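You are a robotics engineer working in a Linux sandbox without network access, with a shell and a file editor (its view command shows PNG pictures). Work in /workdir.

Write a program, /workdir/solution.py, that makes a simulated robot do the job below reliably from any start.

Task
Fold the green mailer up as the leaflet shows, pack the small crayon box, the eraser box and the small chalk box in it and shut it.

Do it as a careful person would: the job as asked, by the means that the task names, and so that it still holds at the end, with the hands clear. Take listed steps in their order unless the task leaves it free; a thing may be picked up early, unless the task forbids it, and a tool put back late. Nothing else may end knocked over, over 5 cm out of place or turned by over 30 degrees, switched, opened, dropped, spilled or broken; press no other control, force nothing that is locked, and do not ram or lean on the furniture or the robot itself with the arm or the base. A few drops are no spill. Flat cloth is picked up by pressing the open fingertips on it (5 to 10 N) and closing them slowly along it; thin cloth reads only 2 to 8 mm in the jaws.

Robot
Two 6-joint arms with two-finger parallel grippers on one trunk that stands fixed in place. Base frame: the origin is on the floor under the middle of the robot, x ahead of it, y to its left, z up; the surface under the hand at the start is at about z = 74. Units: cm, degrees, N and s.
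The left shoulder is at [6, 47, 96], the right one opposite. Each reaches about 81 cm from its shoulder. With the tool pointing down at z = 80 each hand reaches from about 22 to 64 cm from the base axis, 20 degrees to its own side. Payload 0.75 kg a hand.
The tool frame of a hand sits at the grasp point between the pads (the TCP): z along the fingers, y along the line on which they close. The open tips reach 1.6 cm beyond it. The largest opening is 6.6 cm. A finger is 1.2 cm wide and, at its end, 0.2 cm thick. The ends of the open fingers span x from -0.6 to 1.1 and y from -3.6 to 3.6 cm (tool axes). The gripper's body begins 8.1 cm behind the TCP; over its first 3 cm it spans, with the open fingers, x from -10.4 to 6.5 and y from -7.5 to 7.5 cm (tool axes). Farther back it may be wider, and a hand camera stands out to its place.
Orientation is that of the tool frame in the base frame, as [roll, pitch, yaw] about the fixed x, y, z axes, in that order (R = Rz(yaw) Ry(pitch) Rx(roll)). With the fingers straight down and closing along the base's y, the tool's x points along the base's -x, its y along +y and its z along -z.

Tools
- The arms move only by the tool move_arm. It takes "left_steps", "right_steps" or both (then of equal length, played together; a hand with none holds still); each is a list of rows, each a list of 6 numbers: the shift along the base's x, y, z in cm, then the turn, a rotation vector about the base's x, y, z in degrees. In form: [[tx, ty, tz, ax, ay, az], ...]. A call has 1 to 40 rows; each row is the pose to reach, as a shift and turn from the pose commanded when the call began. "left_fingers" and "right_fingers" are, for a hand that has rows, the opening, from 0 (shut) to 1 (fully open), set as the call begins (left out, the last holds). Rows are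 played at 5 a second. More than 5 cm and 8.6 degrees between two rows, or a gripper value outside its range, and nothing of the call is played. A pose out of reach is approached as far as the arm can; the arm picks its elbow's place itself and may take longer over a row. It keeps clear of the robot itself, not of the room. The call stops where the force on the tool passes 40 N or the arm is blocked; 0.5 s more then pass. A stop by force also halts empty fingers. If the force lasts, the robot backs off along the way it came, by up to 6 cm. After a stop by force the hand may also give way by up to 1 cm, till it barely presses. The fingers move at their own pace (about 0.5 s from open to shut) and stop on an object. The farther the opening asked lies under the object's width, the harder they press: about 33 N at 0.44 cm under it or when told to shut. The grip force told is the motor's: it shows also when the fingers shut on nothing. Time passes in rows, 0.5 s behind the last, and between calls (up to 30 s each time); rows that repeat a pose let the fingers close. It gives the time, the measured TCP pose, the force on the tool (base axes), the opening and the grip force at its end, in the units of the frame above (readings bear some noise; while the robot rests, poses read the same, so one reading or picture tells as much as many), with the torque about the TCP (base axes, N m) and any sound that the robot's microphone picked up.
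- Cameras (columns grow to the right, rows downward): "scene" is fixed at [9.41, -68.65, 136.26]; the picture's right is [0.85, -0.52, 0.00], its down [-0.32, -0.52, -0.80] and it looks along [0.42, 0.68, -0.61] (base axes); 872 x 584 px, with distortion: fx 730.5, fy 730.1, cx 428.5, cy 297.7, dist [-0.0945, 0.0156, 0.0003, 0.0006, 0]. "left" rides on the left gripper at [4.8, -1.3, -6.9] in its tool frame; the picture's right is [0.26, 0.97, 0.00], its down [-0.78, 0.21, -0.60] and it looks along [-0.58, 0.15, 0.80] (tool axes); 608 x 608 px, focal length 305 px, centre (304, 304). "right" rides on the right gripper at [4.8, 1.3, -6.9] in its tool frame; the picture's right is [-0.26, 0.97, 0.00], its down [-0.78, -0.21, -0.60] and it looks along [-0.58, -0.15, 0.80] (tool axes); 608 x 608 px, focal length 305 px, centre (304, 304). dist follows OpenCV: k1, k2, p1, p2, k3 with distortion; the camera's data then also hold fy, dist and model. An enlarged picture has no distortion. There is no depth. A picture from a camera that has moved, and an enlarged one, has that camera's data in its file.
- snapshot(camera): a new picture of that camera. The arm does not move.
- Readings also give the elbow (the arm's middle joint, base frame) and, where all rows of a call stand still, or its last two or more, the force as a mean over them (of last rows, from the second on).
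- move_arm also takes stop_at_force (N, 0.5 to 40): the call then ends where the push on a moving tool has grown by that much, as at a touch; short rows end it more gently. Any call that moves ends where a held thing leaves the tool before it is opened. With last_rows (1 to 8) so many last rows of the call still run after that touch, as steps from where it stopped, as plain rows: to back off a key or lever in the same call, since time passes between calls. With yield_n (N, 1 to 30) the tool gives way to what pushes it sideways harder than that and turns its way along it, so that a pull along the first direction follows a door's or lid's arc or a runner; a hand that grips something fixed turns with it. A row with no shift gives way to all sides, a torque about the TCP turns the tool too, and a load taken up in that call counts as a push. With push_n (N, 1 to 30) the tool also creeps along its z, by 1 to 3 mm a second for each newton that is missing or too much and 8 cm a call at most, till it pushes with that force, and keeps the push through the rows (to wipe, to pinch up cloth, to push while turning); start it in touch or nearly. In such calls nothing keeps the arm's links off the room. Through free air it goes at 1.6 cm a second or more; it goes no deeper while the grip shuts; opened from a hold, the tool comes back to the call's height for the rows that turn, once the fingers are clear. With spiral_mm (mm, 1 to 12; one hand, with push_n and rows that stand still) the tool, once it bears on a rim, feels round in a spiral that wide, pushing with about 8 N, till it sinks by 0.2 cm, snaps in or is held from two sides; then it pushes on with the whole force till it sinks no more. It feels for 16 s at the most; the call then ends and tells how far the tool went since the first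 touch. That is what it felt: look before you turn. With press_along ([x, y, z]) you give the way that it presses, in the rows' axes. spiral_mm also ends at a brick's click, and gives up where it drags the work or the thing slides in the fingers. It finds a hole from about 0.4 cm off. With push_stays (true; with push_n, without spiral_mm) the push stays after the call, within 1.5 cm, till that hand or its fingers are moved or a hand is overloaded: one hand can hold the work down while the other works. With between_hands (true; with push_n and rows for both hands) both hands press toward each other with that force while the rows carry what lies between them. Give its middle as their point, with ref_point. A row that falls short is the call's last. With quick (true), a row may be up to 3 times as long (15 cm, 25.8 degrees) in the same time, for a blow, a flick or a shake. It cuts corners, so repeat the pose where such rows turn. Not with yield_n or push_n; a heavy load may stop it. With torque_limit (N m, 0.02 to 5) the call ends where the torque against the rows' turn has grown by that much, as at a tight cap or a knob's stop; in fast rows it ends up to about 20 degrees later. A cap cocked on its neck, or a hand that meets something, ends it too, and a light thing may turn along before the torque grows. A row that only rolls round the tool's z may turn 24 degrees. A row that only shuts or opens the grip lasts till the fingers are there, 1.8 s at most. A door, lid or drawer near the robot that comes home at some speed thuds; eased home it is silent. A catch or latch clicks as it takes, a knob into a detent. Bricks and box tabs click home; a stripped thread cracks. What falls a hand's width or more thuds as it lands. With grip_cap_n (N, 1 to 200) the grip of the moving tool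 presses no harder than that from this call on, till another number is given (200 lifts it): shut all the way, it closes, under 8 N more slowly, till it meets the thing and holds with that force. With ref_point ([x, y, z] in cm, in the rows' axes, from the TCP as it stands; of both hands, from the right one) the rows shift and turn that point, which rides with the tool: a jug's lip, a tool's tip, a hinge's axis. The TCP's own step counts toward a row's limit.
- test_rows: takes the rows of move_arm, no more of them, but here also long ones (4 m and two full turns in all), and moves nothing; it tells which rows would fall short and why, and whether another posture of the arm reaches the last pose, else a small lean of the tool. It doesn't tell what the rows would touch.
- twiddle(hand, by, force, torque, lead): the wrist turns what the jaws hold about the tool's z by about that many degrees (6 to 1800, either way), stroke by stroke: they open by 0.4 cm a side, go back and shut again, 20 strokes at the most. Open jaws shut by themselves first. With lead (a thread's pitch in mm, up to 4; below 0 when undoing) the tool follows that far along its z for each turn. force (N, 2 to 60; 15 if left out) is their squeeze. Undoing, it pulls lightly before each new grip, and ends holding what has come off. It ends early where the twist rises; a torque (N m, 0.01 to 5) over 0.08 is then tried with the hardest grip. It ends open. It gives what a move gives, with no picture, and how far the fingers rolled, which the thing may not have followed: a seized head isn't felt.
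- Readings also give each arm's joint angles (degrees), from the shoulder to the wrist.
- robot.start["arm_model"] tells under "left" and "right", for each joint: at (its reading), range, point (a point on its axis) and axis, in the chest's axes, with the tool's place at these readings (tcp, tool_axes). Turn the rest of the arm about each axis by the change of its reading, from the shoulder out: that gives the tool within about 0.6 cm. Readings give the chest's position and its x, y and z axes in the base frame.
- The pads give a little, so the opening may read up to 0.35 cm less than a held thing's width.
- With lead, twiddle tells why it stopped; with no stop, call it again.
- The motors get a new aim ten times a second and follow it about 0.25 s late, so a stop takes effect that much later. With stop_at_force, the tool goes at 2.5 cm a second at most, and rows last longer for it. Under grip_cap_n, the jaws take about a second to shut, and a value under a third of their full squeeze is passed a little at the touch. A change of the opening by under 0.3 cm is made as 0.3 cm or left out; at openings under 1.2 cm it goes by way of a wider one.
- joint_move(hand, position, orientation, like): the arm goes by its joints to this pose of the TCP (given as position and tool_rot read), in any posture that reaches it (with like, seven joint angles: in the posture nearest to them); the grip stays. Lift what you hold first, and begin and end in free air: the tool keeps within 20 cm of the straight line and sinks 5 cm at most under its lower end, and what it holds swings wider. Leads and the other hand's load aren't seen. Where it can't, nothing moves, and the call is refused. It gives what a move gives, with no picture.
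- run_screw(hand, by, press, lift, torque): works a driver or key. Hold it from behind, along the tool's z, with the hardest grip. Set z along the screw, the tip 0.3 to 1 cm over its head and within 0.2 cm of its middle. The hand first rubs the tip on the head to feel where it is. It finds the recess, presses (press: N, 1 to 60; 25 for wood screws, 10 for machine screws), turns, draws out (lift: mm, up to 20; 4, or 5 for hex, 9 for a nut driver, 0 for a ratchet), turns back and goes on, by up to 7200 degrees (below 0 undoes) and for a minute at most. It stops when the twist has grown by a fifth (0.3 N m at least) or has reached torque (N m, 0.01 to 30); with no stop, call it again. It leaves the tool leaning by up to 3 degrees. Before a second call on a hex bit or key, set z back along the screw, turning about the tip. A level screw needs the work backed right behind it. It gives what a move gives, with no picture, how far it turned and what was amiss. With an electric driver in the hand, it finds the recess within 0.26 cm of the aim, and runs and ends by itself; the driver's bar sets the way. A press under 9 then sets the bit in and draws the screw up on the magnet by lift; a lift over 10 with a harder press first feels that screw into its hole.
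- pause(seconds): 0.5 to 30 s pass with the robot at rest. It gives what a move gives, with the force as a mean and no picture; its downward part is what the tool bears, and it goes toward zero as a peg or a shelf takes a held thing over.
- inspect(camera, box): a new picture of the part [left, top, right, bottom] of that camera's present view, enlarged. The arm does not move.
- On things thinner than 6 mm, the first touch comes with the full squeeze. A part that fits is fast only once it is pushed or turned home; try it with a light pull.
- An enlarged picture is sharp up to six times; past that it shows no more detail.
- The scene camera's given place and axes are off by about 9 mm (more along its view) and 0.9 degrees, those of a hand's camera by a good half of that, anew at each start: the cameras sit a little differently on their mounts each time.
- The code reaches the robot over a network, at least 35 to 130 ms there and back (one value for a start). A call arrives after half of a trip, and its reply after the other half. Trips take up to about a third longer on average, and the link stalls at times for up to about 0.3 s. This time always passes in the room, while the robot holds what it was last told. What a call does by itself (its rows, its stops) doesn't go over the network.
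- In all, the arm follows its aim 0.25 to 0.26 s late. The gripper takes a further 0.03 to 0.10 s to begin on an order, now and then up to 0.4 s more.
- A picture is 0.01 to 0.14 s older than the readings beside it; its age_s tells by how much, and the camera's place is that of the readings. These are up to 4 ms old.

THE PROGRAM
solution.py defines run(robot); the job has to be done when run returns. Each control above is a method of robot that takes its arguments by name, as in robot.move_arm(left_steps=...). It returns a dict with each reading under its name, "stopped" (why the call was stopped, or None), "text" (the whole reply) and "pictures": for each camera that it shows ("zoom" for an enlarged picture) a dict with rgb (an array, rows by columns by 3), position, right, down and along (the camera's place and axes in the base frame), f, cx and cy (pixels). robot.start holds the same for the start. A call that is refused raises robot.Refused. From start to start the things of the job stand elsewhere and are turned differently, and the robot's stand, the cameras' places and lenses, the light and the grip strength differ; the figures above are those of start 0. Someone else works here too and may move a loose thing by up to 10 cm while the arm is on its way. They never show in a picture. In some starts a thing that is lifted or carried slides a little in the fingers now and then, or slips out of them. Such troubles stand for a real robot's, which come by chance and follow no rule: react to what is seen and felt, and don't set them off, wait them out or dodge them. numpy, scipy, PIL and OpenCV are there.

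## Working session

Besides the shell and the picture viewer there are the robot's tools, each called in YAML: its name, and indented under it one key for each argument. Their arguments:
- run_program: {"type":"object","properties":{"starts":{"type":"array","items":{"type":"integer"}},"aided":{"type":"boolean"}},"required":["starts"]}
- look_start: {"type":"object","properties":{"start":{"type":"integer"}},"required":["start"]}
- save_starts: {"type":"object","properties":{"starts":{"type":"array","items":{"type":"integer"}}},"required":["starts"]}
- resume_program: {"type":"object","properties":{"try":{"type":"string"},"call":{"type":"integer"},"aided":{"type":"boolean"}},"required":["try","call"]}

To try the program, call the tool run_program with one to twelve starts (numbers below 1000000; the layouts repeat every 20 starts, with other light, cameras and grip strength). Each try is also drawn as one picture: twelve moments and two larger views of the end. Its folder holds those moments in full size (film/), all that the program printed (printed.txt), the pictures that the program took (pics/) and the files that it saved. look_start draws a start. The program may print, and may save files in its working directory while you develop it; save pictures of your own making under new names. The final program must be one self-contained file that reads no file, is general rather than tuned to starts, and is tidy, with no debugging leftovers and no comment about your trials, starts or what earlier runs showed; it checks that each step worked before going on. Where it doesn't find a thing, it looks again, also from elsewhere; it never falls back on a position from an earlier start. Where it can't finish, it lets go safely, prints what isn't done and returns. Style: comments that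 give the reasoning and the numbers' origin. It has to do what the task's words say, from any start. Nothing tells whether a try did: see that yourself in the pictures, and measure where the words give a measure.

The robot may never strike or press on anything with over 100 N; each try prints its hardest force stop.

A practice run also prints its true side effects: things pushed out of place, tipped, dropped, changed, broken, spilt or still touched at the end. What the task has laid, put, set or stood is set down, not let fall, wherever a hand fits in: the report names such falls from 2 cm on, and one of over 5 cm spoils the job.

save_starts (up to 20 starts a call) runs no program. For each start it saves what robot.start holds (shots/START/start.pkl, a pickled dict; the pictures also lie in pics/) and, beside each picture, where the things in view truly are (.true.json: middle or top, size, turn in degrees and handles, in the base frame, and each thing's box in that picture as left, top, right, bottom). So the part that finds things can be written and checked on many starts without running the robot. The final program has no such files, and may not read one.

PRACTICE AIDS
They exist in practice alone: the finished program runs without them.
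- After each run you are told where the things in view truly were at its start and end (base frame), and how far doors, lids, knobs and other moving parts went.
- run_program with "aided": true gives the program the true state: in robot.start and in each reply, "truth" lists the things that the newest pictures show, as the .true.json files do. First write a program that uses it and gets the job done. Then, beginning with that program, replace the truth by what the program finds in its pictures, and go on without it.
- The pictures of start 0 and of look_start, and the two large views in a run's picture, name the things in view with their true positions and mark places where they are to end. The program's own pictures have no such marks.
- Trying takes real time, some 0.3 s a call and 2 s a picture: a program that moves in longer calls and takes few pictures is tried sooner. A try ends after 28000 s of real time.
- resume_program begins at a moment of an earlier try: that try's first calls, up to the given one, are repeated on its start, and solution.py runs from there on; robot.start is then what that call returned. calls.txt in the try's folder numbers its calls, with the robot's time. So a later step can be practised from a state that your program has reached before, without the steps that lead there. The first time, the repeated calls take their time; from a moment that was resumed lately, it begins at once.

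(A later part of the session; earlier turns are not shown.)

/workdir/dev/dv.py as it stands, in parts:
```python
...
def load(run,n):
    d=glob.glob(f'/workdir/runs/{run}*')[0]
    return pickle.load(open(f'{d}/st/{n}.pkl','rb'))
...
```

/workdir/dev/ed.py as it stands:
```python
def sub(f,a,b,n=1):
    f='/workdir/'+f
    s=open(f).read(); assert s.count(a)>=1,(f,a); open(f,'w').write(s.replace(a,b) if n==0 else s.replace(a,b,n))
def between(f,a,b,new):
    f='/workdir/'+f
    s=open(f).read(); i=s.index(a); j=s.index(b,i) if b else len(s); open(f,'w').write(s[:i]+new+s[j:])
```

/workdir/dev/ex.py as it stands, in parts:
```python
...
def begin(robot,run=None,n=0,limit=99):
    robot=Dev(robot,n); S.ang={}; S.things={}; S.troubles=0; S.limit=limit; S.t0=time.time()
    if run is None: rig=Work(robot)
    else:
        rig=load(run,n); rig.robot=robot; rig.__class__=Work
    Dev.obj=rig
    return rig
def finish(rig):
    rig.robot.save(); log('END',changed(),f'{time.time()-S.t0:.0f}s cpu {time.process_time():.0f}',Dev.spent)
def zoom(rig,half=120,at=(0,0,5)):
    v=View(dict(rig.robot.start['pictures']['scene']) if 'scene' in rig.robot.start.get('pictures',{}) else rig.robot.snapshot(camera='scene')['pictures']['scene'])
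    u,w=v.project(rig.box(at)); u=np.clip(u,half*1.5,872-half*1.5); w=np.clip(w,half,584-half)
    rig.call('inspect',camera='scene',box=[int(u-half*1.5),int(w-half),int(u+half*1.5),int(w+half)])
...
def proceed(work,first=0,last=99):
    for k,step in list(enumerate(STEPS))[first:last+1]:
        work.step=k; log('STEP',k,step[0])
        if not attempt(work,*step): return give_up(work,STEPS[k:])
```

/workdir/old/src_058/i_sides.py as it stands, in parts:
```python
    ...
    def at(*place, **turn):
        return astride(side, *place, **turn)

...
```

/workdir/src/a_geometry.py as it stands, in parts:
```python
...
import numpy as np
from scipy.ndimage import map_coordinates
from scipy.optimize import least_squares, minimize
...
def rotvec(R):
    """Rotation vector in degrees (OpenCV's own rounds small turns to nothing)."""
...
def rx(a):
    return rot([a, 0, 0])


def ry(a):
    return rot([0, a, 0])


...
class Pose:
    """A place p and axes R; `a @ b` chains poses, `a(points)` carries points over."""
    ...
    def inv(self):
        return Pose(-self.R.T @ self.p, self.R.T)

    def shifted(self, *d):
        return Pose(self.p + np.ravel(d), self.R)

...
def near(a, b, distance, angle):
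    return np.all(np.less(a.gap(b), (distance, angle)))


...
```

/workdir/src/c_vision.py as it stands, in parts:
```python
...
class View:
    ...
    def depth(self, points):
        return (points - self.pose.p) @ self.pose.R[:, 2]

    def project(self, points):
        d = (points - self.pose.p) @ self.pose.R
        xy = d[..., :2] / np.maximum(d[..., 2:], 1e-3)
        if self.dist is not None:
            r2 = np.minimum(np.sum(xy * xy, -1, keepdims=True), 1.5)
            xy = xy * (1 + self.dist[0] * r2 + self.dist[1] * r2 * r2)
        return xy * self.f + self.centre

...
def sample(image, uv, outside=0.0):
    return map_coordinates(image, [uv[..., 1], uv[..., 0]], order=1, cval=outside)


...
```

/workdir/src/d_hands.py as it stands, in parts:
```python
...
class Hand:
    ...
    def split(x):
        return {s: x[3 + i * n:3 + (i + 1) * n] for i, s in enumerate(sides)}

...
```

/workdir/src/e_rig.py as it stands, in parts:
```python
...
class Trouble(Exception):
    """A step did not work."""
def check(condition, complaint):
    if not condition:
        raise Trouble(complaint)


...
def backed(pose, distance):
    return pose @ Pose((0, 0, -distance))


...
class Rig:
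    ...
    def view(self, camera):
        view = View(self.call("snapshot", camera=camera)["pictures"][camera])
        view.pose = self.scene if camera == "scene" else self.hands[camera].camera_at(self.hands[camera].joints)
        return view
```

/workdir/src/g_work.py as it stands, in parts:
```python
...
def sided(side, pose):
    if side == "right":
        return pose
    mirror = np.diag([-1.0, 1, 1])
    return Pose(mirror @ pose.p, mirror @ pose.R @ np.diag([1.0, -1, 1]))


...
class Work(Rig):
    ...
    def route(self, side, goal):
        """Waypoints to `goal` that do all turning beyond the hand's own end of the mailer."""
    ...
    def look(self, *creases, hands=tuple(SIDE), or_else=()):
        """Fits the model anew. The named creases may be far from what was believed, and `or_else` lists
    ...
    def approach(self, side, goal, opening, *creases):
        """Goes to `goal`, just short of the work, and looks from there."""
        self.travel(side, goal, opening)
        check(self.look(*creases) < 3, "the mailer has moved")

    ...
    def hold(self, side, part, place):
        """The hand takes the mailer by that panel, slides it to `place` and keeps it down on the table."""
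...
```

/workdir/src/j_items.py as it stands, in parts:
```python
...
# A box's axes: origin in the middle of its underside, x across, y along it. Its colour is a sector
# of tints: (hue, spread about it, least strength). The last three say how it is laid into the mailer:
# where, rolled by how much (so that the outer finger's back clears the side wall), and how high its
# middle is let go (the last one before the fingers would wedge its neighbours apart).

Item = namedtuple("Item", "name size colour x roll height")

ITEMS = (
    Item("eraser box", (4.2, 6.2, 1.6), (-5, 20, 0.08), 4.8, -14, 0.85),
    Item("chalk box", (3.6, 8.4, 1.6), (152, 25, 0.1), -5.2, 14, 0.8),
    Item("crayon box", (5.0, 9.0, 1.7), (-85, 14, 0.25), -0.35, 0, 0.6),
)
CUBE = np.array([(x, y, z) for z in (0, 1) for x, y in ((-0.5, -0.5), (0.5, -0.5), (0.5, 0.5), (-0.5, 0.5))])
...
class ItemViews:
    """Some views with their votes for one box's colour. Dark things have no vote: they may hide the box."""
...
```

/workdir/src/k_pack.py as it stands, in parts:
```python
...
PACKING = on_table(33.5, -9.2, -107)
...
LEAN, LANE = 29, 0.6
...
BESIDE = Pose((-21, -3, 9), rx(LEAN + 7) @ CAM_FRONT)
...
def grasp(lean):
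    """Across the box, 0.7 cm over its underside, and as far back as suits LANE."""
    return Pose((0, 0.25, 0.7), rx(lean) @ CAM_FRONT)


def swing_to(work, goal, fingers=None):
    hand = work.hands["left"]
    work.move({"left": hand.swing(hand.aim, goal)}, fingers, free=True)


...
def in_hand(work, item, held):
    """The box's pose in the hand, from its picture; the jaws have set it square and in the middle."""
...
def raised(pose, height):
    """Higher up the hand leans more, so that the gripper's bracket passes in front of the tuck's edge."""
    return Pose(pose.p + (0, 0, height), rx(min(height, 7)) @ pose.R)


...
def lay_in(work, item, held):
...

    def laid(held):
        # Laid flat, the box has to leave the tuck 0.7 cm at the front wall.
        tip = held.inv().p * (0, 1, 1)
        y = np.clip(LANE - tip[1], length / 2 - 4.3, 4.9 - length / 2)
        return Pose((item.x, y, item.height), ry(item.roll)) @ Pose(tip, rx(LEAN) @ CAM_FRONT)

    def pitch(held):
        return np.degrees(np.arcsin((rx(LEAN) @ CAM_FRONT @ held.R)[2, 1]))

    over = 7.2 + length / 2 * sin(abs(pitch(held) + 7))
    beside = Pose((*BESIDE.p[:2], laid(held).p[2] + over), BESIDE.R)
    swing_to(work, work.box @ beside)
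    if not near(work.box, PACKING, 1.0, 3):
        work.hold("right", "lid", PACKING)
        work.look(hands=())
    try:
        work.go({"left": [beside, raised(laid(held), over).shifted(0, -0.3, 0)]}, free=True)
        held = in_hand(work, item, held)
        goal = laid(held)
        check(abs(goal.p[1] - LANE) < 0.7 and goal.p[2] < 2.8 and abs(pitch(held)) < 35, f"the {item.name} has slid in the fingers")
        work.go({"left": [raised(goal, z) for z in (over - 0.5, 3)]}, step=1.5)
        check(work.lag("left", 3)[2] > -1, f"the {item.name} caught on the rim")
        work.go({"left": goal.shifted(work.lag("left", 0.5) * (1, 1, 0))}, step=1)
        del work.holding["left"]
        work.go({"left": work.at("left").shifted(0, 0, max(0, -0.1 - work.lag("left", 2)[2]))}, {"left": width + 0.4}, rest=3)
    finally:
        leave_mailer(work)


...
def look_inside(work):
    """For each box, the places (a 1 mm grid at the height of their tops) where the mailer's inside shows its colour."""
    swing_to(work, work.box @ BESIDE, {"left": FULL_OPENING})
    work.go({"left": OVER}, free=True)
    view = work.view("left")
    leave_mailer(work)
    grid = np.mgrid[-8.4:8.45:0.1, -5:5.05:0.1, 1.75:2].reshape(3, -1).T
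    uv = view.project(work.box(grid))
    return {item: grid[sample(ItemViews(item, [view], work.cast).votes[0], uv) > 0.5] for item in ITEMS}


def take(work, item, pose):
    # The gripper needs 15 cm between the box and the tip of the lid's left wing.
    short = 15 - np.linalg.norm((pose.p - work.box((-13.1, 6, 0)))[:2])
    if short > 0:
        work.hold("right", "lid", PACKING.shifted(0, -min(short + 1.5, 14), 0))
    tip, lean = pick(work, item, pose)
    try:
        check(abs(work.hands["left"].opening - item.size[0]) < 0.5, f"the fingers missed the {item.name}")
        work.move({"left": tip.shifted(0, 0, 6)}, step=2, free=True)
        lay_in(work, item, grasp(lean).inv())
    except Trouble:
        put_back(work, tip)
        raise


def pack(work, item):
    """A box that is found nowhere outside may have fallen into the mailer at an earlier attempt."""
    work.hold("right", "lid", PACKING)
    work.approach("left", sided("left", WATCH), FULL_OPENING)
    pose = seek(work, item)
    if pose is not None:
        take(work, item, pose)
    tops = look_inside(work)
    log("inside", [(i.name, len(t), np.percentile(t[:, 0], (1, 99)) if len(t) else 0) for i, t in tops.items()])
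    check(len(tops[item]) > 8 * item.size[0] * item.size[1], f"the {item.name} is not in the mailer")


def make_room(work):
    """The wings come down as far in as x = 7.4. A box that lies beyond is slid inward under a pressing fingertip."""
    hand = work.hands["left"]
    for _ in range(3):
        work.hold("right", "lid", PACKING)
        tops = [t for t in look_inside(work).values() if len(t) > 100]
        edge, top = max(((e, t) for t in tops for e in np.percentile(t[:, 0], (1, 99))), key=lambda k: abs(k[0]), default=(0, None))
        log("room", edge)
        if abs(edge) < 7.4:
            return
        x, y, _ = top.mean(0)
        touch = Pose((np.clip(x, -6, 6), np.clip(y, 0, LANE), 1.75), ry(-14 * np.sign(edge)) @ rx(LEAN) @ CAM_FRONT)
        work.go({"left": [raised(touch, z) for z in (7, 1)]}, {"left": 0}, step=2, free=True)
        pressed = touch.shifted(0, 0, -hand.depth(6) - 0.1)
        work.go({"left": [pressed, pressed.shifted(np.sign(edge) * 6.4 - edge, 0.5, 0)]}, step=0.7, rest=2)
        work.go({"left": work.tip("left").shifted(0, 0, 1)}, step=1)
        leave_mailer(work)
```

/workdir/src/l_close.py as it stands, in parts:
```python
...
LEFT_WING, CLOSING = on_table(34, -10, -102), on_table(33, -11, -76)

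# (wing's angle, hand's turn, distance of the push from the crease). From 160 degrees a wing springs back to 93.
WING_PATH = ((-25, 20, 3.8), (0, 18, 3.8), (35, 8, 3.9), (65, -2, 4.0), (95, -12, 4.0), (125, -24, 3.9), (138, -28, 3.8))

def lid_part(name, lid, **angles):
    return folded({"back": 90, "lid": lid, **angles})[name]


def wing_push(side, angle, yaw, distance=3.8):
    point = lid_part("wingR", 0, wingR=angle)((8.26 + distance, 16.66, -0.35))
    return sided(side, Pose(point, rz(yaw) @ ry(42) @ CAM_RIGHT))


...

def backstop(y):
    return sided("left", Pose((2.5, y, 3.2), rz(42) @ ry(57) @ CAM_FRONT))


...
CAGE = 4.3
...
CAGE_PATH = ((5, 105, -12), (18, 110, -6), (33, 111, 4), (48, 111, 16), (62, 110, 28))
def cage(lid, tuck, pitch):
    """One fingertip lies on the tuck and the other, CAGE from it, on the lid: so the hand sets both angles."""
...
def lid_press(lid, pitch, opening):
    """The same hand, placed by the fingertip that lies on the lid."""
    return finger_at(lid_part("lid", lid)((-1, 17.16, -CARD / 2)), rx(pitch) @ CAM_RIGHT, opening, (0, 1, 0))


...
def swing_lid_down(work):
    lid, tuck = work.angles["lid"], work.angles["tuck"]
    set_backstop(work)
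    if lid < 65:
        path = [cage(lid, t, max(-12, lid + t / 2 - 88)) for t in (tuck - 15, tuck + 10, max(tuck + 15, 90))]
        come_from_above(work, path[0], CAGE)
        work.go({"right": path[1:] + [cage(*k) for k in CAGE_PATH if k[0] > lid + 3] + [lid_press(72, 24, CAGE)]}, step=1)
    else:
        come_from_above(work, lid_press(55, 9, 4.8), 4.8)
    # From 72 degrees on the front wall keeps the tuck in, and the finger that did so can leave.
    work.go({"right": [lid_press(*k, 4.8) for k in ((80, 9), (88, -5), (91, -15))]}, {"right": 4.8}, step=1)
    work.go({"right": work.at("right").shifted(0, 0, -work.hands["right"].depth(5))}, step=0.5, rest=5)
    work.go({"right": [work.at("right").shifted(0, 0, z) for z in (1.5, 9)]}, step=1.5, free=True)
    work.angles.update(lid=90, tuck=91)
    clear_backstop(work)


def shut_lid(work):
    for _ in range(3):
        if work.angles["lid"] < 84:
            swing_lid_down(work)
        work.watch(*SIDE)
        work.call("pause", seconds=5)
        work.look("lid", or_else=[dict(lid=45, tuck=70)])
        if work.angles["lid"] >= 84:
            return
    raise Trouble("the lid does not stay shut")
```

```bash
cd /workdir; cat > /tmp/p.py <<'E'
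import re,sys,numpy as np
st={}
for l in open(sys.argv[1]):
    m=re.findall(r'(mailer|crayon|eraser|chalk)\(([^)]*)\)',l)
    if not m: continue
    for n,v in m: st[n]=np.array(v.split(','),float)
    if 'mailer' not in st: continue
    B=st['mailer']; c,s=np.cos(np.radians(B[3])),np.sin(np.radians(B[3]))
    o=[]
    for n in ('eraser','crayon','chalk'):
        if n in st:
            d=st[n][:2]-B[:2]; x,y=c*d[0]+s*d[1],-s*d[0]+c*d[1]
            if abs(x)<9 and abs(y)<5: o.append(f"{n[:2]}{'*' if n in dict(m) else ' '}({x:.1f},{y:.1f},{st[n][3]-B[3]-90:.0f})")
    if o: print(l[:28].strip(),'M*' if 'mailer' in dict(m) else '  ',' '.join(o))
E
python3 /tmp/p.py runs/065_start10/log.txt | head -40; P=runs/065_start10/pics; ls $P | grep left.png | tr '\n' ' '
```

```text
[360] lay_in:114  eraser(32.    er*(4.5,0.7,1)
[362] lay_in:118 l e[ 0.2 -0    er*(4.7,1.0,0)
[363] lay_in:120 l e[ 0.7 -0    er*(5.0,0.6,0)
[364] lay_in:122 l e[ 0.5 -0 M* er*(5.2,0.4,-1)
[370] hold:139 r e[-0.2  0.5 M* er*(5.2,0.4,-1)
[384] take:157  chalk(30.1,2    er (5.2,0.4,-1)
[385] swing_to:28  mailer(32 M* er*(5.2,0.4,-1)
[386] lay_in:114  chalk(33.6    er (5.2,0.4,-1) ch*(-4.9,0.2,0)
[388] lay_in:118 l e[0.3 0.    er (5.2,0.4,-1) ch*(-4.7,0.7,0)
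[389] lay_in:120 l e[ 0.3 -0    er (5.2,0.4,-1) ch*(-4.9,0.4,0)
[390] lay_in:122 l e[ 0.4 -0    er (5.2,0.4,-1) ch*(-5.1,0.4,-1)
[401] hold:139 r e[-0.3  0.1 M* er*(5.3,0.5,-1) ch*(-5.0,0.3,0)
[410] take:157  crayon(41.7,    er (5.3,0.5,-1) ch (-5.0,0.3,0)
[411] swing_to:28  crayon(35    er (5.3,0.5,-1) ch (-5.0,0.3,0)
[412] hold:139 r e[-0.   0.3 M* er*(5.2,0.6,-1) ch*(-5.0,0.4,0)
[414] lay_in:114  crayon(33.    er (5.2,0.6,-1) cr*(-0.4,-0.2,0) ch (-5.0,0.4,0)
[416] lay_in:118 l e[0.1 0.    er (5.2,0.6,-1) cr*(-0.2,0.3,0) ch (-5.0,0.4,0)
[417] lay_in:120 l e[ 0.3 -0    er (5.2,0.6,-1) cr*(-0.2,0.2,0) ch (-5.0,0.4,0)
[418] lay_in:122 l e[ 0.3 -0    er*(5.7,0.7,0) cr*(-0.2,0.2,0) ch*(-5.4,0.4,-1)
[457] hold:135 r e[-0.1  0.1 M* er (6.2,0.6,0) cr (0.3,0.1,0) ch (-5.0,0.3,-1)
[458] hold:139 r e[-0.1  0. M* er*(6.1,0.8,0) cr*(-0.0,0.1,0) ch*(-5.3,0.5,-1)
[463] fold_wing:32 l e[-0.4 M* er*(6.0,0.8,0) cr*(-0.1,0.1,1) ch*(-5.3,0.4,-1)
[465] fold_wing:34 l e[-0.2 M* er*(5.9,0.8,0) cr*(-0.1,0.1,1) ch*(-5.3,0.3,-1)
[466] fold_wing:34 l e[-0.    er (5.9,0.8,0) cr (-0.1,0.1,1) ch*(-5.4,0.7,-2)
[467] fold_wing:34 l e[0.1 0    er (5.9,0.8,0) cr*(-0.3,0.4,-1) ch (-5.4,0.7,-2)
[468] fold_wing:35 l e[ 0.2 M* er (6.1,0.6,1) cr (-0.1,-0.0,0) ch (-5.2,0.2,-1)
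[481] shut_on_card:113 l e[0    er*(6.0,0.8,-1) cr (-0.1,-0.0,0) ch*(-5.3,0.6,-2)
[483] hold:139 l e[-0.   0.3 M* er*(6.0,0.8,1) cr*(-0.1,0.0,1) ch*(-5.3,0.3,-1)
[488] fold_wing:32 r e[ 0.4 M* er*(5.9,0.8,0) cr*(-0.1,0.0,1) ch (-5.3,0.7,0)
[489] fold_wing:34 r e[ 0.7    er (5.9,0.8,0) cr (-0.1,0.0,1) ch*(-5.4,0.3,-1)
[491] fold_wing:34 r e[ 0.1    er*(6.0,0.9,2) cr (-0.1,0.0,1) ch (-5.4,0.3,-1)
[492] fold_wing:34 r e[-0.1 M* er (6.1,0.6,0) cr (-0.1,0.0,-1) ch*(-5.3,0.5,-1)
[493] fold_wing:35 r e[ 0.    er (6.1,0.6,0) cr*(-0.1,0.1,1) ch (-5.3,0.5,-1)
[514] fold_tuck:66 r e[-0.3 M* er*(6.0,0.7,0) cr*(-0.1,0.0,0) ch*(-5.3,0.3,-1)
[515] fold_tuck:67 r e[-0.2    er*(6.1,0.2,-1) cr (-0.1,0.0,0) ch (-5.3,0.3,-1)
[520] come_from_above:97  ma M* er (6.0,0.8,0) cr (-0.2,0.5,1) ch (-5.3,0.7,0)
[521] swing_lid_down:106 r e M* er*(6.1,1.1,1) cr*(-0.0,0.2,1) ch*(-5.3,0.5,0)
[522] swing_lid_down:110 r e M* er*(6.2,1.2,1) cr*(-0.0,0.3,0) ch*(-5.4,0.6,-1)
[525] swing_lid_down:112  li M* er*(6.2,1.2,1) cr*(0.0,0.4,0) ch*(-5.4,0.8,-1)
[527] watch:103  tuck=52 mai M* er*(6.2,1.2,1) cr*(-0.0,0.5,0) ch*(-5.4,0.7,0)
398_left.png 400_left.png 403_left.png 405_left.png 407_left.png 415_left.png 422_left.png 427_left.png 429_left.png 431_left.png 433_left.png 435_left.png 441_left.png 449_left.png 453_left.png 455_left.png 458_left.png 460_left.png 462_left.png 470_left.png 477_left.png 481_left.png 489_left.png 498_left.png 510_left.png 518_left.png 529_left.png 535_left.png 560_left.png 567_left.png 587_left.png 600_left.png 
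```

```bash
cd /workdir; cat > /tmp/e.py <<'E'
from ed import *
f='src/k_pack.py'
sub('src/j_items.py','-5.2, 14, 0.8','-5.1, 14, 0.8'); sub('src/j_items.py','-0.35, 0, 0.6','-0.3, 0, 1.25')
sub('src/j_items.py','''how high its
# middle is let go (the last one before the fingers would wedge its neighbours apart).''','''how high its
# underside is when it is let go: the last one 1 cm early, as no finger fits between it and its neighbours.''')
sub(f,'''0.7 cm over its underside''','''0.9 cm over its underside''')
sub(f,'Pose((0, 0.25, 0.7)','Pose((0, 0.25, 0.9)')
sub(f,'''    if not near(work.box, PACKING, 1.0, 3):
        work.hold("right", "lid", PACKING)
        work.look(hands=())
''','''    work.hold("right", "lid", PACKING)
''')
sub(f,'goal.p[2] < 2.8','goal.p[2] < 3.5')
sub(f,'''        work.go({"left": goal.shifted(work.lag("left", 0.5) * (1, 1, 0))}, step=1)
''','''        work.go({"left": goal.shifted(work.lag("left", 0.5) * (1, 1, 0) + (0, 0, 0.4))}, step=1)
        work.go({"left": work.at("left").shifted(np.clip(goal.p[0] - work.tip("left").p[0], -0.6, 0.6), 0, -0.4)}, step=1)
''')
between(f,'        pressed = touch.shifted','        work.go({"left": work.tip("left").shifted(0, 0, 1)}','''        slide = vec(np.sign(edge) * 6.7 - edge, 0.3, 0)
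        work.go({"left": touch.shifted(slide / 3 - (0, 0, hand.depth(4)))}, step=0.7)
        for _ in range(2):
            # The stretched arm gives about 1 cm before the box begins to slide.
            left = np.clip(touch.p + slide - work.tip("left").p, -2, 2) * (1, 0.5, 0)
            work.go({"left": work.at("left").shifted(left)}, step=0.7)
''')
sub(f,'abs(edge) < 7.4','abs(edge) < 7.45')
f='src/l_close.py'
between(f,"# (wing's angle","def lid_part",'''# (wing's angle, hand's turn) on the way of a wing, and of the last push, which goes further if need be.
WING_PATH = ((-25, 20), (0, 18), (35, 8), (65, -2), (95, -12), (125, -24))


''')
between(f,'def wing_push','def backstop','''def wing_push(side, angle, yaw):
    point = lid_part("wingR", 0, wingR=angle)((8.26 + 3.9, 16.66, -0.35))
    return sided(side, Pose(point, rz(yaw) @ ry(42) @ CAM_RIGHT))


def fold_wing(work, side):
    """The other hand keeps the lid upright by its tuck, and shut fingers push the wing round. Under 87 degrees
    it would land on the side wall and over 100 on the boxes; the pictures give 3 degrees too much."""
    wing, push = "wing" + END[side], 150
    for _ in range(4):
        work.hold(OTHER[side], "tuck", LEFT_WING if side == "left" else CLOSING)
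        work.approach(side, sided(side, WATCH), 0, wing)
        angle = work.angles[wing]
        if angle > 91 or push >= 175 and angle > 85:
            return
        if angle > 70:
            push = min(175, push + (96 - angle) / 0.6)
        path = [wing_push(side, *k) for k in WING_PATH if k[0] > angle - 50] + [wing_push(side, push, 26 - 0.39 * push)]
        work.go({side: work.route(side, backed(path[0], 5)) + path[:1]}, free=True)
        for pose in path[1:]:
            work.go({side: pose.shifted(work.lag(side, 1.2))}, step=1.5)
        work.go({side: path[-1].shifted(work.lag(side, 1.2))}, rest=SETTING_ROWS)
        clear = wing_push(side, 70, -5)
        work.go({side: [path[-2], path[-3], clear, backed(clear, 8)]}, step=1.5, free=True)
        work.angles[wing] = 93
    raise Trouble(f"the {side} wing does not stay in")


''')
sub(f,'''        work.go({"right": path[1:] + [cage(*k) for k in CAGE_PATH if k[0] > lid + 3] + [lid_press(72, 24, CAGE)]}, step=1)
''','''        # The wings enter between 24 and 43 degrees; one that lands on a side wall holds the hand back.
        work.go({"right": path[1:] + [cage(*k) for k in CAGE_PATH[:3] if k[0] > lid + 3]}, step=1, stop_at_force=22)
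        check(np.linalg.norm(work.lag("right", 2)) < 1.1, "a wing stands on the side wall")
        work.go({"right": [cage(*k) for k in CAGE_PATH[3:] if k[0] > lid + 3] + [lid_press(72, 24, CAGE)]}, step=1, stop_at_force=22)
''')
sub(f,'''or_else=[dict(lid=45, tuck=70)]''','''or_else=[dict(lid=40, tuck=70), dict(lid=5, tuck=57)]''')
E
dev/py /tmp/e.py; python3 -c "
import sys; sys.path.insert(0,'/workdir'); import solution"; sed -n '/^def fold_wing/,/^def backstop/p' src/l_close.py | head -5
```

```text
def fold_wing(work, side):
    """The other hand keeps the lid upright by its tuck, and shut fingers push the wing round. Under 87 degrees
    it would land on the side wall and over 100 on the boxes; the pictures give 3 degrees too much."""
    wing, push = "wing" + END[side], 150
    for _ in range(4):
```

resume_program:
  try: "064_start10"
  call: 340
  aided: true

```text
start 10: the program ran to its end; ended at 1089 s after 184 calls; force stops 0; side effects: none; picture: runs/066_start10/film.png
truly, at the start (base frame, cm): green mailer middle [29.9, -20.5, 74.1], turned -75.0 degrees; small crayon box middle [41.5, 9.4, 75.2], turned -133.0 degrees; green mailer inside top [30.2, -20.4, 74.3], turned -75.0 degrees; eraser box middle [35.6, 15.6, 75.2], turned -133.0 degrees; small chalk box middle [30.1, 21.4, 75.2], turned -133.0 degrees; supply tray middle [35.6, 15.6, 74.5], turned -136.0 degrees; green mailer back wall middle [37.7, -18.5, 74.1], turned to -0.0 degrees (shut 90.0, open 0.0); green mailer right back ear middle [40.3, -29.4, 74.1], turned to 0.0 degrees (shut 90.0, open 0.0); green mailer right outer wall middle [32.9, -32.4, 74.1], turned to -0.0 degrees (shut 90.0, open 0.0); green mailer lid middle [45.3, -16.5, 74.1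], turned to -0.0 degrees (shut 90.0, open 0.0); green mailer right lid wing middle [47.9, -26.5, 74.1], turned to 0.0 degrees (shut 90.0, open 0.0); green mailer front wall middle [22.1, -22.5, 74.1], turned to 0.0 degrees (shut 90.0, open 0.0); green mailer right wall top middle [33.7, -35.5, 74.1], turned to -0.0 degrees (shut 90.0, open 0.0); green mailer left back ear middle [34.7, -7.6, 74.1], turned to 0.0 degrees (shut 90.0, open 0.0); green mailer right front ear middle [25.0, -33.4, 74.1], turned to -0.0 degrees (shut 90.0, open 0.0); green mailer left outer wall middle [26.8, -8.7, 74.1], turned to -0.0 degrees (shut 90.0, open 0.0)
truly, at the end (base frame, cm): green mailer middle [33.3, -10.0, 74.1], turned -72.0 degrees; green mailer right wall top middle [36.0, -18.6, 80.0], turned to 86.4 degrees (shut 90.0, open 0.0); green mailer left wall top middle [30.5, -1.4, 79.9], turned to 93.7 degrees (shut 90.0, open 0.0); green mailer right outer wall middle [36.2, -18.9, 77.1], turned to 89.5 degrees (shut 90.0, open 0.0); green mailer left outer wall middle [30.4, -1.1, 77.1], turned to 89.5 degrees (shut 90.0, open 0.0); green mailer right lid wing middle [35.6, -17.8, 78.2], turned to 93.5 degrees (shut 90.0, open 0.0); green mailer left lid wing middle [30.7, -2.4, 78.2], turned to 93.6 degrees (shut 90.0, open 0.0); green mailer right inner wall middle [35.9, -18.3, 77.2], turned to 92.9 degrees (shut 90.0, open 0.0); green mailer right front ear middle [33.2, -19.5, 76.9], turned to 89.4 degrees (shut 90.0, open 0.0); green mailer left inner wall middle [30.6, -1.8, 77.1], turned to 85.6 degrees (shut 90.0, open 0.0); green mailer left front ear middle [27.7, -2.4, 76.9], turned to 89.4 degrees (shut 90.0, open 0.0); supply tray middle [35.6, 15.6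, 74.5], turned -136.0 degrees; green mailer lid middle [33.3, -10.0, 80.3], turned to 84.8 degrees (shut 90.0, open 0.0); green mailer tuck flap middle [28.6, -11.5, 78.1], turned to 94.5 degrees (shut 90.0, open 0.0); green mailer front wall middle [28.3, -11.6, 77.0], turned to 89.2 degrees (shut 90.0, open 0.0); green mailer back wall middle [38.1, -8.5, 77.1], turned to 91.3 degrees (shut 90.0, open 0.0)
truly, parts that move: green mailer back wall turns from 90 (shut) to 0 (open) degrees: -0 at the start, -0 to 91.3 on the way, 91.3 at the end; green mailer right back ear turns from 90 (shut) to 0 (open) degrees: 0 at the start, 0 to 89.4 on the way, 89.4 at the end; green mailer right outer wall turns from 90 (shut) to 0 (open) degrees: -0 at the start, -0 to 89.5 on the way, 89.5 at the end; green mailer lid turns from 90 (shut) to 0 (open) degrees: -0 at the start, -3.2 to 84.8 on the way, 84.8 at the end; green mailer right lid wing turns from 90 (shut) to 0 (open) degrees: 0 at the start, 0 to 160.1 on the way, 93.5 at the end; green mailer front wall turns from 90 (shut) to 0 (open) degrees: 0 at the start, 0 to 89.8 on the way, 89.2 at the end; green mailer right wall top turns from 90 (shut) to 0 (open) degrees: -0 at the start, -0 to 86.7 on the way, 86.4 at the end; green mailer left back ear turns from 90 (shut) to 0 (open) degrees: 0 at the start, 0 to 89.5 on the way, 89.5 at the end
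```

```bash
cd /workdir; dev/lg 200 | grep "LOOK fold_wing\|inside\|room\|lay_in:12\|lid\|wing[LR]=\|END" | sed 's/ crayon([^)]*)//; s/ eraser([^)]*)//; s/ chalk([^)]*)//' | cut -c1-150; python3 /tmp/p.py runs/066_start10/log.txt | sed -n '4p;9,12p;18,22p;$p'; ls runs/066_start10/pics | tail -3
```

```text
[364] lay_in:121 l e[0.2 -0.2 -0] F[6 4 -3] w4.61
[369] inside [('eraser box', 1496, array([2.3, 6.8])), ('chalk box', 26, array([4.43, 5.4])), ('crayon box', 39, array([-6.43, 5.6]))]
[390] lay_in:121 l e[0.2 0 0.1] F[-4 -3 1] w4.03
[395] inside [('eraser box', 1527, array([2.2, 6.7])), ('chalk box', 1254, array([-6.7 , 4.59])), ('crayon box', 20, array([-8.38, 1.68]))]
[418] lay_in:121 l e[0 0 -0.1] F[1 1 1] w5.44
[423] inside [('eraser box', 1529, array([0.6, 7.4])), ('chalk box', 1204, array([-7.3, 5.8])), ('crayon box', 2223, array([-3.1, 2]))]
[423] STEP 10 leave the wings room beside the boxes
[427] room 7.40
[441] LOOK fold_wing:29 2 399 0.95 moved [0.3 -0.4] -0 off [0.64 -0.58] -0.4 {'topL': (87, 94), 'wingL': (-1, 0)}
[443] fold_wing:38 l e[0 0.3 0.1] F[4 8 -0] w0.0 wingL=5
[444] fold_wing:38 l e[-0.4 0.7 0.3] F[2 7 -1] w0.0 lid=-3 wingL=20 mailer(32.1,-9.7,74.2,-98,1)
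[445] fold_wing:38 l e[-0.7 1 0.3] F[0 6 -2] w0.0 wingL=55
[446] fold_wing:38 l e[-0.3 0.3 -0] F[2 5 -1] w0.0 wingL=100 mailer(32.5,-9.6,74.2,-100,1)
[447] fold_wing:38 l e[0 0 0] F[-5 -4 1] w0.0 wingL=124
[448] fold_wing:38 l e[0.1 -0.2 0] F[-4 -4 1] w0.0 wingL=143 mailer(32.9,-9.6,74.3,-102,1)
[450] fold_wing:41 wingL=84
[453] LOOK fold_wing:29 2 354 0.97 moved [0.1 0.3] -0 off [0.59 -0.49] -0.5 {'topL': (87, 94), 'wingL': (88, 84)}
[455] fold_wing:38 l e[-0 0 0] F[4 4 -3] w0.0 wingL=97
[456] fold_wing:38 l e[-0 0.1 0.1] F[-4 -2 1] w0.0 wingL=124
[457] fold_wing:38 l e[0.1 -0.3 -0.2] F[-4 -4 0] w0.0 wingL=155
[458] fold_wing:39 l e[0.1 -0.2 -0.1] F[-3 -4 -0] w0.0 wingL=158
[459] fold_wing:41 wingL=94
[462] LOOK fold_wing:29 2 376 0.96 moved [-0 0.1] -0 off [0.51 -0.48] -0.7 {'topL': (86, 94), 'wingL': (98, 94)}
[473] hold:139 l e[-0 0.2 0.5] F[2 4 -1] w0.19 lid=2 tuck=-2 mailer(33.1,-10.4,74.2,-75,0)
[476] LOOK fold_wing:29 2 297 0.96 moved [0.4 0.5] 0 off [0.5 -0.62] -0.8 {'topL': (86, 94), 'wingR': (-1, 0)}
[479] fold_wing:38 r e[0.4 0.3 -0] F[2 7 -1] w0.0 wingR=19 mailer(32.7,-10.4,74.1,-77,0)
[480] fold_wing:38 r e[0.6 0.4 -0] F[2 5 -1] w0.0 wingR=53
[481] fold_wing:38 r e[0.3 0.2 -0] F[2 3 -3] w0.0 wingR=101
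[482] fold_wing:38 r e[0.2 -0.1 -0.1] F[2 2 -2] w0.0 wingR=133
[483] fold_wing:38 r e[-0 -0.2 -0.1] F[2 -5 1] w0.0 wingR=159 mailer(32.8,-10.4,74.1,-75,0)
[485] fold_wing:41 wingR=94
[488] LOOK fold_wing:29 2 292 0.93 moved [-0.1 -0.3] 0 off [0.53 -0.59] -0.5 {'topL': (85, 94), 'wingR': (99, 94)}
[498] hold:135 r e[-0.1 0.1 0.4] F[1 -4 5] w0.19 lid=-2 tuck=2
[505] fold_tuck:70 r e[-0.4 -0.3 0.3] F[2 -6 7] w0.19 lid=8 tuck=99 mailer(33.4,-10.0,74.2,-72,0)
[506] fold_tuck:71 r e[-0.3 -0.1 -0] F[-0 -1 -0] w0.19 lid=4 tuck=65
[510] STEP 14 shut the lid
[512] swing_lid_down:111 r e[-0 0.3 1] F[-3 5 3] w4.32 lid=24 tuck=106
[513] swing_lid_down:113 r e[-0.2 0.1 0.8] F[3 -5 5] w4.33 lid=63
[514] swing_lid_down:117 r e[-0.1 0.2 0.7] F[3 -4 3] w4.83 lid=82 tuck=96
[515] swing_lid_down:118 r e[-0.1 0.3 0.7] F[0 -1 4] w4.83 
[522] LOOK shut_lid:130 3 634 0.98 [623, 568, 565] moved [0 0.1] 0 off None at [33.79 -10.54] -73 {'lid': 85}
[524] END 574s cpu 12 {'move_arm': array([130 , 501.17]), 'snapshot': array([52 , 56.9]), 'pause': array([1 , 3.96]), 'inspect': array([1 , 1.22])}
[364] lay_in:121 l e[ 0.2 -0    er*(4.7,0.1,-1)
[388] lay_in:118 l e[ 0.1 -0    er (4.7,0.1,-1) ch*(-4.9,0.1,0)
[390] lay_in:121 l e[0.2 0.    er (4.7,0.1,-1) ch*(-5.0,0.1,0)
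[401] hold:139 r e[-0.2  0.2 M* er*(4.8,0.1,0) ch*(-4.8,0.2,0)
[410] take:156  crayon(41.5,    er (4.8,0.1,0) ch (-4.8,0.2,0)
[417] lay_in:119 l e[ 0.1 -0    er (4.8,0.1,0) cr*(-0.3,0.0,0) ch (-4.7,0.2,-1)
[418] lay_in:121 l e[ 0.   0    er*(5.4,0.2,0) cr*(-0.4,-0.0,0) ch*(-5.6,0.2,0)
[438] hold:139 r e[-0.2 -0.1 M* er*(5.5,0.2,1) cr*(-0.4,0.0,1) ch*(-5.6,0.1,0)
[444] fold_wing:38 l e[-0.4 M* er*(5.4,0.3,0) cr*(-0.4,0.0,1) ch*(-5.5,0.2,0)
[446] fold_wing:38 l e[-0.3 M* er (5.6,0.1,2) cr*(-0.4,0.0,1) ch*(-5.5,0.1,0)
[505] fold_tuck:70 r e[-0.4 M* er*(5.5,0.2,1) cr*(-0.4,-0.1,1) ch*(-5.5,0.1,0)
581_scene.png
582_zoom.json
582_zoom.png
```

```bash
cd /workdir; dev/lg 200 | grep "^\[4[01][0-9]\]" | cut -c1-170; P=runs/066_start10/pics; ls $P | grep left.png | sed -n '19,24p'
```

```text
[400] seek crayon box [42.41 8.9 74.41] 135.18 0.84
[401] hold:139 r e[-0.2 0.2 0.3] F[-3 2 -1] w0.19 mailer(33.0,-18.1,74.2,-106,0) eraser(31.8,-22.7,75.1,-16,0) chalk(34.5,-13.5,75.1,-16,0)
[403] pick 3.50 [0.08 0.24 -0.01] 0.51 0.98 off [0.69 -0.61 0] -1.3
[405] pick 0 [0.04 0.01 -0.04] 0.22 0.98 off [0.66 -0.59 -0.03] -1.1
[407] pick 0 [0.05 0.05 -0.08] 0.03 0.99 off [0.59 -0.59 -0.11] -1.1
[409] pick:69 l e[0 -0.2 -0.3] F[-0 1 2] w4.95 
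[410] take:156 crayon(41.5,9.5,81.4,-133,0)
[411] swing_to:28 crayon(35.3,3.0,84.4,-15,6)
[412] hold:139 r e[-0.1 0.1 0.3] F[3 -2 3] w0.19 mailer(33.1,-8.8,74.1,-106,0) eraser(31.9,-13.5,75.1,-16,0) chalk(34.6,-4.3,75.1,-17,0)
[413] lay_in:112 crayon(32.8,-8.3,84.3,-16,6)
[414] in hand [-0 -0.14 0.37] [0.03 -0.04 0.2] 0.99
[415] lay_in:116 l e[0.1 0 0.1] F[-7 -5 1] w4.95 crayon(33.2,-8.6,79.3,-16,2)
[416] lay_in:118 l e[0.1 -0 0] F[-3 -4 1] w4.95 crayon(33.2,-8.6,76.7,-16,1)
[417] lay_in:119 l e[0.1 -0 -0.1] F[1 2 1] w4.95 crayon(33.2,-8.5,76.2,-16,1)
[418] lay_in:121 l e[0 0 -0.1] F[1 1 1] w5.44 crayon(33.2,-8.4,75.1,-16,0) eraser(31.8,-14.0,75.1,-16,0) chalk(34.8,-3.5,75.1,-16,0)
464_left.png
471_left.png
480_left.png
484_left.png
491_left.png
499_left.png
```

View /workdir/runs/066_start10/pics/582_zoom.png

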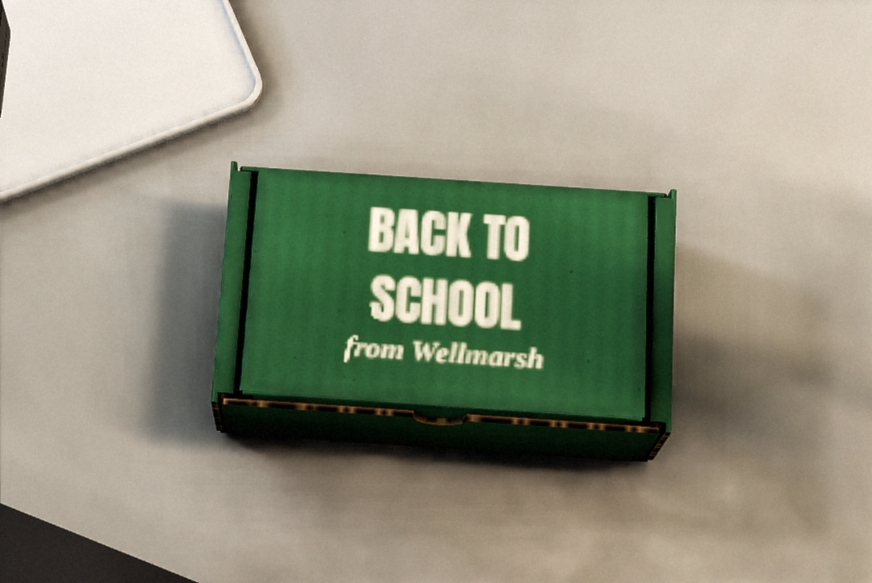

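```bash
cd /workdir; cat > /tmp/q.py <<'E'
from ex import *
for run,ns in (('066',range(510,517)),('064',range(488,494)),('065',range(519,522))):
  for n in ns:
    try: w=load(run,n)
    except Exception as e: continue
    h=w.hands['right']; R=w.box.R.T
    print(run,n,'cmd-read',R@(h.command.p-h.reading.p),rotvec(h.command.R@h.reading.R.T),'F',R@h.force,'tip',w.tip('right').p,'aim',w.at('right').p,'fr',round(h.friction,2),h.lead)
E
dev/py /tmp/q.py; awk '/^--- 512 /,/^--- 513/' runs/066_start10/texts.txt | grep -v "^left_\|^chest" | cut -c1-200
```

```text
066 510 cmd-read [0.22 0.07 0.84] [-0.02 -1.26 -0.19] F [ 1.2   3.61 -3.5 ] tip [14.78 -0.48 17.35] aim [14.78 -0.48 17.35] fr 1.01 [-1. -1.  1. -1.  1.  1.]
066 511 cmd-read [-0.2  -0.08  0.6 ] [ 0.71 -0.54  0.46] F [-2.07  3.87  0.1 ] tip [-1.11  3.53 17.8 ] aim [-1.11  3.53 17.8 ] fr 0.99 [ 0.97  0.95  1.   -1.   -1.   -1.  ]
066 512 cmd-read [-0.37 -0.21  0.59] [ 1.11 -0.68  0.12] F [-2.95  4.76  2.6 ] tip [-1.   -0.2  12.31] aim [-1.   -0.5  11.31] fr 0.99 [ 1. -1.  1. -1. -1.  1.]
066 513 cmd-read [-0.15  0.52  0.03] [ 0.85 -0.29 -0.53] F [ 2.93 -5.17  4.9 ] tip [-1.17 -2.58  7.76] aim [-1.   -2.67  6.98] fr 0.99 [-1.  1. -1.  1.  1. -1.]
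066 514 cmd-read [-0.13  0.46  0.12] [ 0.74 -0.44 -0.21] F [ 2.6 -3.5  3.2] tip [-1.08 -3.18  7.15] aim [-1.   -3.37  6.46] fr 0.99 [-1.  1. -1.  1.  1. -1.]
066 515 cmd-read [ 0.05  0.2  -0.11] [ 0.31 -0.17 -0.03] F [ 0.2  -1.22  4.09] tip [-1.11 -3.12  6.88] aim [-1.   -3.37  6.2 ] fr 0.99 [-1.    1.    0.23  1.   -1.   -1.  ]
066 516 cmd-read [-0.13  0.54  1.88] [ 2.13 -1.81 -0.52] F [ 0.8  -0.45 -2.6 ] tip [-0.82 -3.15 15.54] aim [-0.82 -3.15 15.54] fr 0.95 [-0.96 -1.   -1.   -1.    1.    1.  ]
064 488 cmd-read [0.24 0.06 0.86] [ 0.13 -1.15 -0.32] F [ 1.2   2.87 -2.9 ] tip [14.59 -0.37 17.42] aim [14.59 -0.37 17.42] fr 1.02 [-1. -1.  1. -1.  1.  1.]
064 489 cmd-read [-0.19 -0.09  0.5 ] [ 0.59 -0.52  0.56] F [-0.84  0.99  1.9 ] tip [-1.15  3.15 17.84] aim [-1.15  3.15 17.84] fr 1.03 [ 0.97  1.    1.   -1.   -1.   -1.  ]
064 490 cmd-read [-0.17  0.62  0.56] [ 0.76 -0.1  -0.61] F [ 2.64 -5.    5.3 ] tip [-1.13 -2.66  7.22] aim [-1.   -2.67  6.98] fr 1.03 [-1.  1. -1.  1.  1. -1.]
064 491 cmd-read [-0.09  0.37 -0.06] [ 0.18 -0.09 -0.09] F [ 4.03 -6.27 11.5 ] tip [-1.12 -3.06  7.31] aim [-1.   -3.37  6.46] fr 1.03 [-1.  1. -1.  1.  1. -1.]
064 492 cmd-read [ 0.18 -0.15 -1.41] [-0.48  0.22  0.09] F [ 4.08 -6.27 23.89] tip [-1.11 -2.94  7.27] aim [-1.   -3.37  5.45] fr 1.03 [-1.  1.  1.  1. -1. -1.]
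064 493 cmd-read [-0.17  0.63  2.01] [ 2.07 -1.85 -0.58] F [ 0.39 -0.43 -3.1 ] tip [-0.73 -3.27 14.35] aim [-0.73 -3.27 14.35] fr 1.05 [-0.96 -1.   -1.   -1.    1.    1.  ]
065 519 cmd-read [0.23 0.06 0.85] [ 0.08 -1.17 -0.4 ] F [-0.27  2.49 -3.5 ] tip [14.75 -0.59 17.44] aim [14.75 -0.59 17.44] fr 1.07 [-1. -1.  1. -1.  1.  1.]
065 520 cmd-read [-0.2  -0.09  0.5 ] [ 0.58 -0.57  0.49] F [-0.34  1.26  1.9 ] tip [-1.16  3.47 17.98] aim [-1.16  3.47 17.98] fr 1.05 [ 0.96  1.    1.   -1.   -1.   -1.  ]
065 521 cmd-read [-0.18 -0.39 -0.41] [-0.63  0.47 -0.38] F [ 2.   -0.31  6.5 ] tip [-1.13 -1.61  8.19] aim [-1.   -2.67  6.98] fr 1.05 [-1.  1. -1.  1.  1. -1.]
--- 512 move_arm {'stop_at_force': 22}
clock: 1059.5
right_position: [32.51, -8.7, 88.09]
right_tool_rot: [-175.1, -0.8, -70.7]
right_force: [3.7, 4.2, 2.6]
right_wrist_torque: [-0.1, 0.05, 0.09]
right_grip_width: 4.32
right_gripper_force: 1.0
right_joint angles: [56.9, 25.2, 0.0, 89.7, -4.2, 61.8, -50.6]
right_elbow: [15.9, -31.8, 120.6]
right joints allow a turn about the tool's z of: [220.0, -120.0]
--- 513 move_arm {'stop_at_force': 22}
```

```bash
cd /workdir; cat > /tmp/e.py <<'E'
from ed import *
f='src/k_pack.py'
between('src/j_items.py','# of tints: (hue','Item = namedtuple','''# of tints: (hue, spread about it, least strength). The last three say where the fingertips let it go in
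# the mailer: at which x, rolled by how much (so that the outer finger's back clears the side wall), and
# how high. No finger fits beside the middle box, so it is let go as it enters between the others.

''')
sub('src/j_items.py','4.8, -14, 0.85','4.6, -14, 1.5'); sub('src/j_items.py','-5.1, 14, 0.8','-5.0, 14, 1.45'); sub('src/j_items.py','-0.3, 0, 1.25','-0.3, 0, 2.25')
sub(f,'''0.9 cm over its underside''','''1 cm over its underside''')
sub(f,'Pose((0, 0.25, 0.9)','Pose((0, 0.25, 1.05)')
between(f,'    def laid(held):','        work.go({"left": [raised(goal, z)','''    def laid(held):
        # Laid flat, the box has to leave the tuck 0.7 cm at the front wall.
        ahead = held.inv().p[1]
        y = np.clip(LANE - ahead, length / 2 - 4.3, 4.9 - length / 2) + ahead
        return Pose((item.x, y, item.height), ry(item.roll) @ rx(LEAN) @ CAM_FRONT)

    def height_to_clear(held):
        """By how much the hand has to be raised for the box to pass 0.8 cm over the rim."""
        return 6.8 + 7 - (raised(laid(held), 7) @ held)(CUBE * item.size)[:, 2].min()

    beside = Pose((*BESIDE.p[:2], item.height + height_to_clear(held)), BESIDE.R)
    swing_to(work, work.box @ beside)
    work.hold("right", "lid", PACKING)
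    held = in_hand(work, item, held)
    goal, over = laid(held), height_to_clear(held)
    check(abs(goal.p[1] - LANE) < 0.7 and over < 9.5, f"the {item.name} has slid in the fingers")
    try:
        work.go({"left": [Pose((*beside.p[:2], goal.p[2] + over), beside.R), raised(goal, over).shifted(0, -0.2, 0)]}, free=True)
        check(abs(work.hands["left"].opening - width) < 0.5, f"the {item.name} has slipped out of the fingers")
''')
between(f,'    grid = np.mgrid','def take(','''    grid = np.moveaxis(np.mgrid[-8.4:8.45:0.1, -5:5.05:0.1, 1.75:2][..., 0], 0, -1)
    shown = {item: sample(ItemViews(item, [view], work.cast).votes[0], view.project(work.box(grid))) > 0.5 for item in ITEMS}
    return {item: grid[binary_opening(mask, np.ones((3, 3)))] for item, mask in shown.items()}


''')
sub('src/a_geometry.py','import map_coordinates','import binary_opening, map_coordinates')
sub(f,'> 8 * item.size[0]','> 6 * item.size[0]')
f='src/l_close.py'
sub(f,', stop_at_force=22','',0)
sub(f,'''    work.go({"right": work.at("right").shifted(0, 0, -work.hands["right"].depth(5))}, step=0.5, rest=5)
''','''    # The tuck's edge meets the bottom 3 degrees beyond level, so the lid can't be pressed in too far.
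    work.go({"right": work.at("right").shifted(0, 0, -0.2 - work.hands["right"].depth(10))}, step=0.5, rest=10)
''')
sub(f,'["lid"] < 84','["lid"] < 86'); sub(f,'["lid"] >= 84','["lid"] >= 86')
E
dev/py /tmp/e.py; sed -n '/^def lay_in/,/^def put_back/p' src/k_pack.py
cat > solution.py <<'E'
import sys; sys.path.insert(0,'/workdir/dev')
from ex import *
def run(robot):
    work=begin(robot,limit=3)
    try: proceed(work)
    except SystemExit: pass
    if work.box: zoom(work,80)
    finish(work)
E
python3 -c "
import sys; sys.path.insert(0,'/workdir'); import solution"
```

```text
def lay_in(work, item, held):
    width, length, _ = item.size

    def laid(held):
        # Laid flat, the box has to leave the tuck 0.7 cm at the front wall.
        ahead = held.inv().p[1]
        y = np.clip(LANE - ahead, length / 2 - 4.3, 4.9 - length / 2) + ahead
        return Pose((item.x, y, item.height), ry(item.roll) @ rx(LEAN) @ CAM_FRONT)

    def height_to_clear(held):
        """By how much the hand has to be raised for the box to pass 0.8 cm over the rim."""
        return 6.8 + 7 - (raised(laid(held), 7) @ held)(CUBE * item.size)[:, 2].min()

    beside = Pose((*BESIDE.p[:2], item.height + height_to_clear(held)), BESIDE.R)
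    swing_to(work, work.box @ beside)
    work.hold("right", "lid", PACKING)
    held = in_hand(work, item, held)
    goal, over = laid(held), height_to_clear(held)
    check(abs(goal.p[1] - LANE) < 0.7 and over < 9.5, f"the {item.name} has slid in the fingers")
    try:
        work.go({"left": [Pose((*beside.p[:2], goal.p[2] + over), beside.R), raised(goal, over).shifted(0, -0.2, 0)]}, free=True)
        check(abs(work.hands["left"].opening - width) < 0.5, f"the {item.name} has slipped out of the fingers")
        work.go({"left": [raised(goal, z) for z in (over - 0.5, 3)]}, step=1.5)
        check(work.lag("left", 3)[2] > -1, f"the {item.name} caught on the rim")
        work.go({"left": goal.shifted(work.lag("left", 0.5) * (1, 1, 0) + (0, 0, 0.4))}, step=1)
        work.go({"left": work.at("left").shifted(np.clip(goal.p[0] - work.tip("left").p[0], -0.6, 0.6), 0, -0.4)}, step=1)
        del work.holding["left"]
        work.go({"left": work.at("left").shifted(0, 0, max(0, -0.1 - work.lag("left", 2)[2]))}, {"left": width + 0.4}, rest=3)
    finally:
        leave_mailer(work)


def put_back(work, tip):
```

```bash
cd /workdir; cat > /tmp/e.py <<'E'
from ed import *
sub('src/k_pack.py','swing_to(work, work.box @ beside)','swing_to(work, PACKING @ beside)')
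E
dev/py /tmp/e.py
```

```text
(no output)
```

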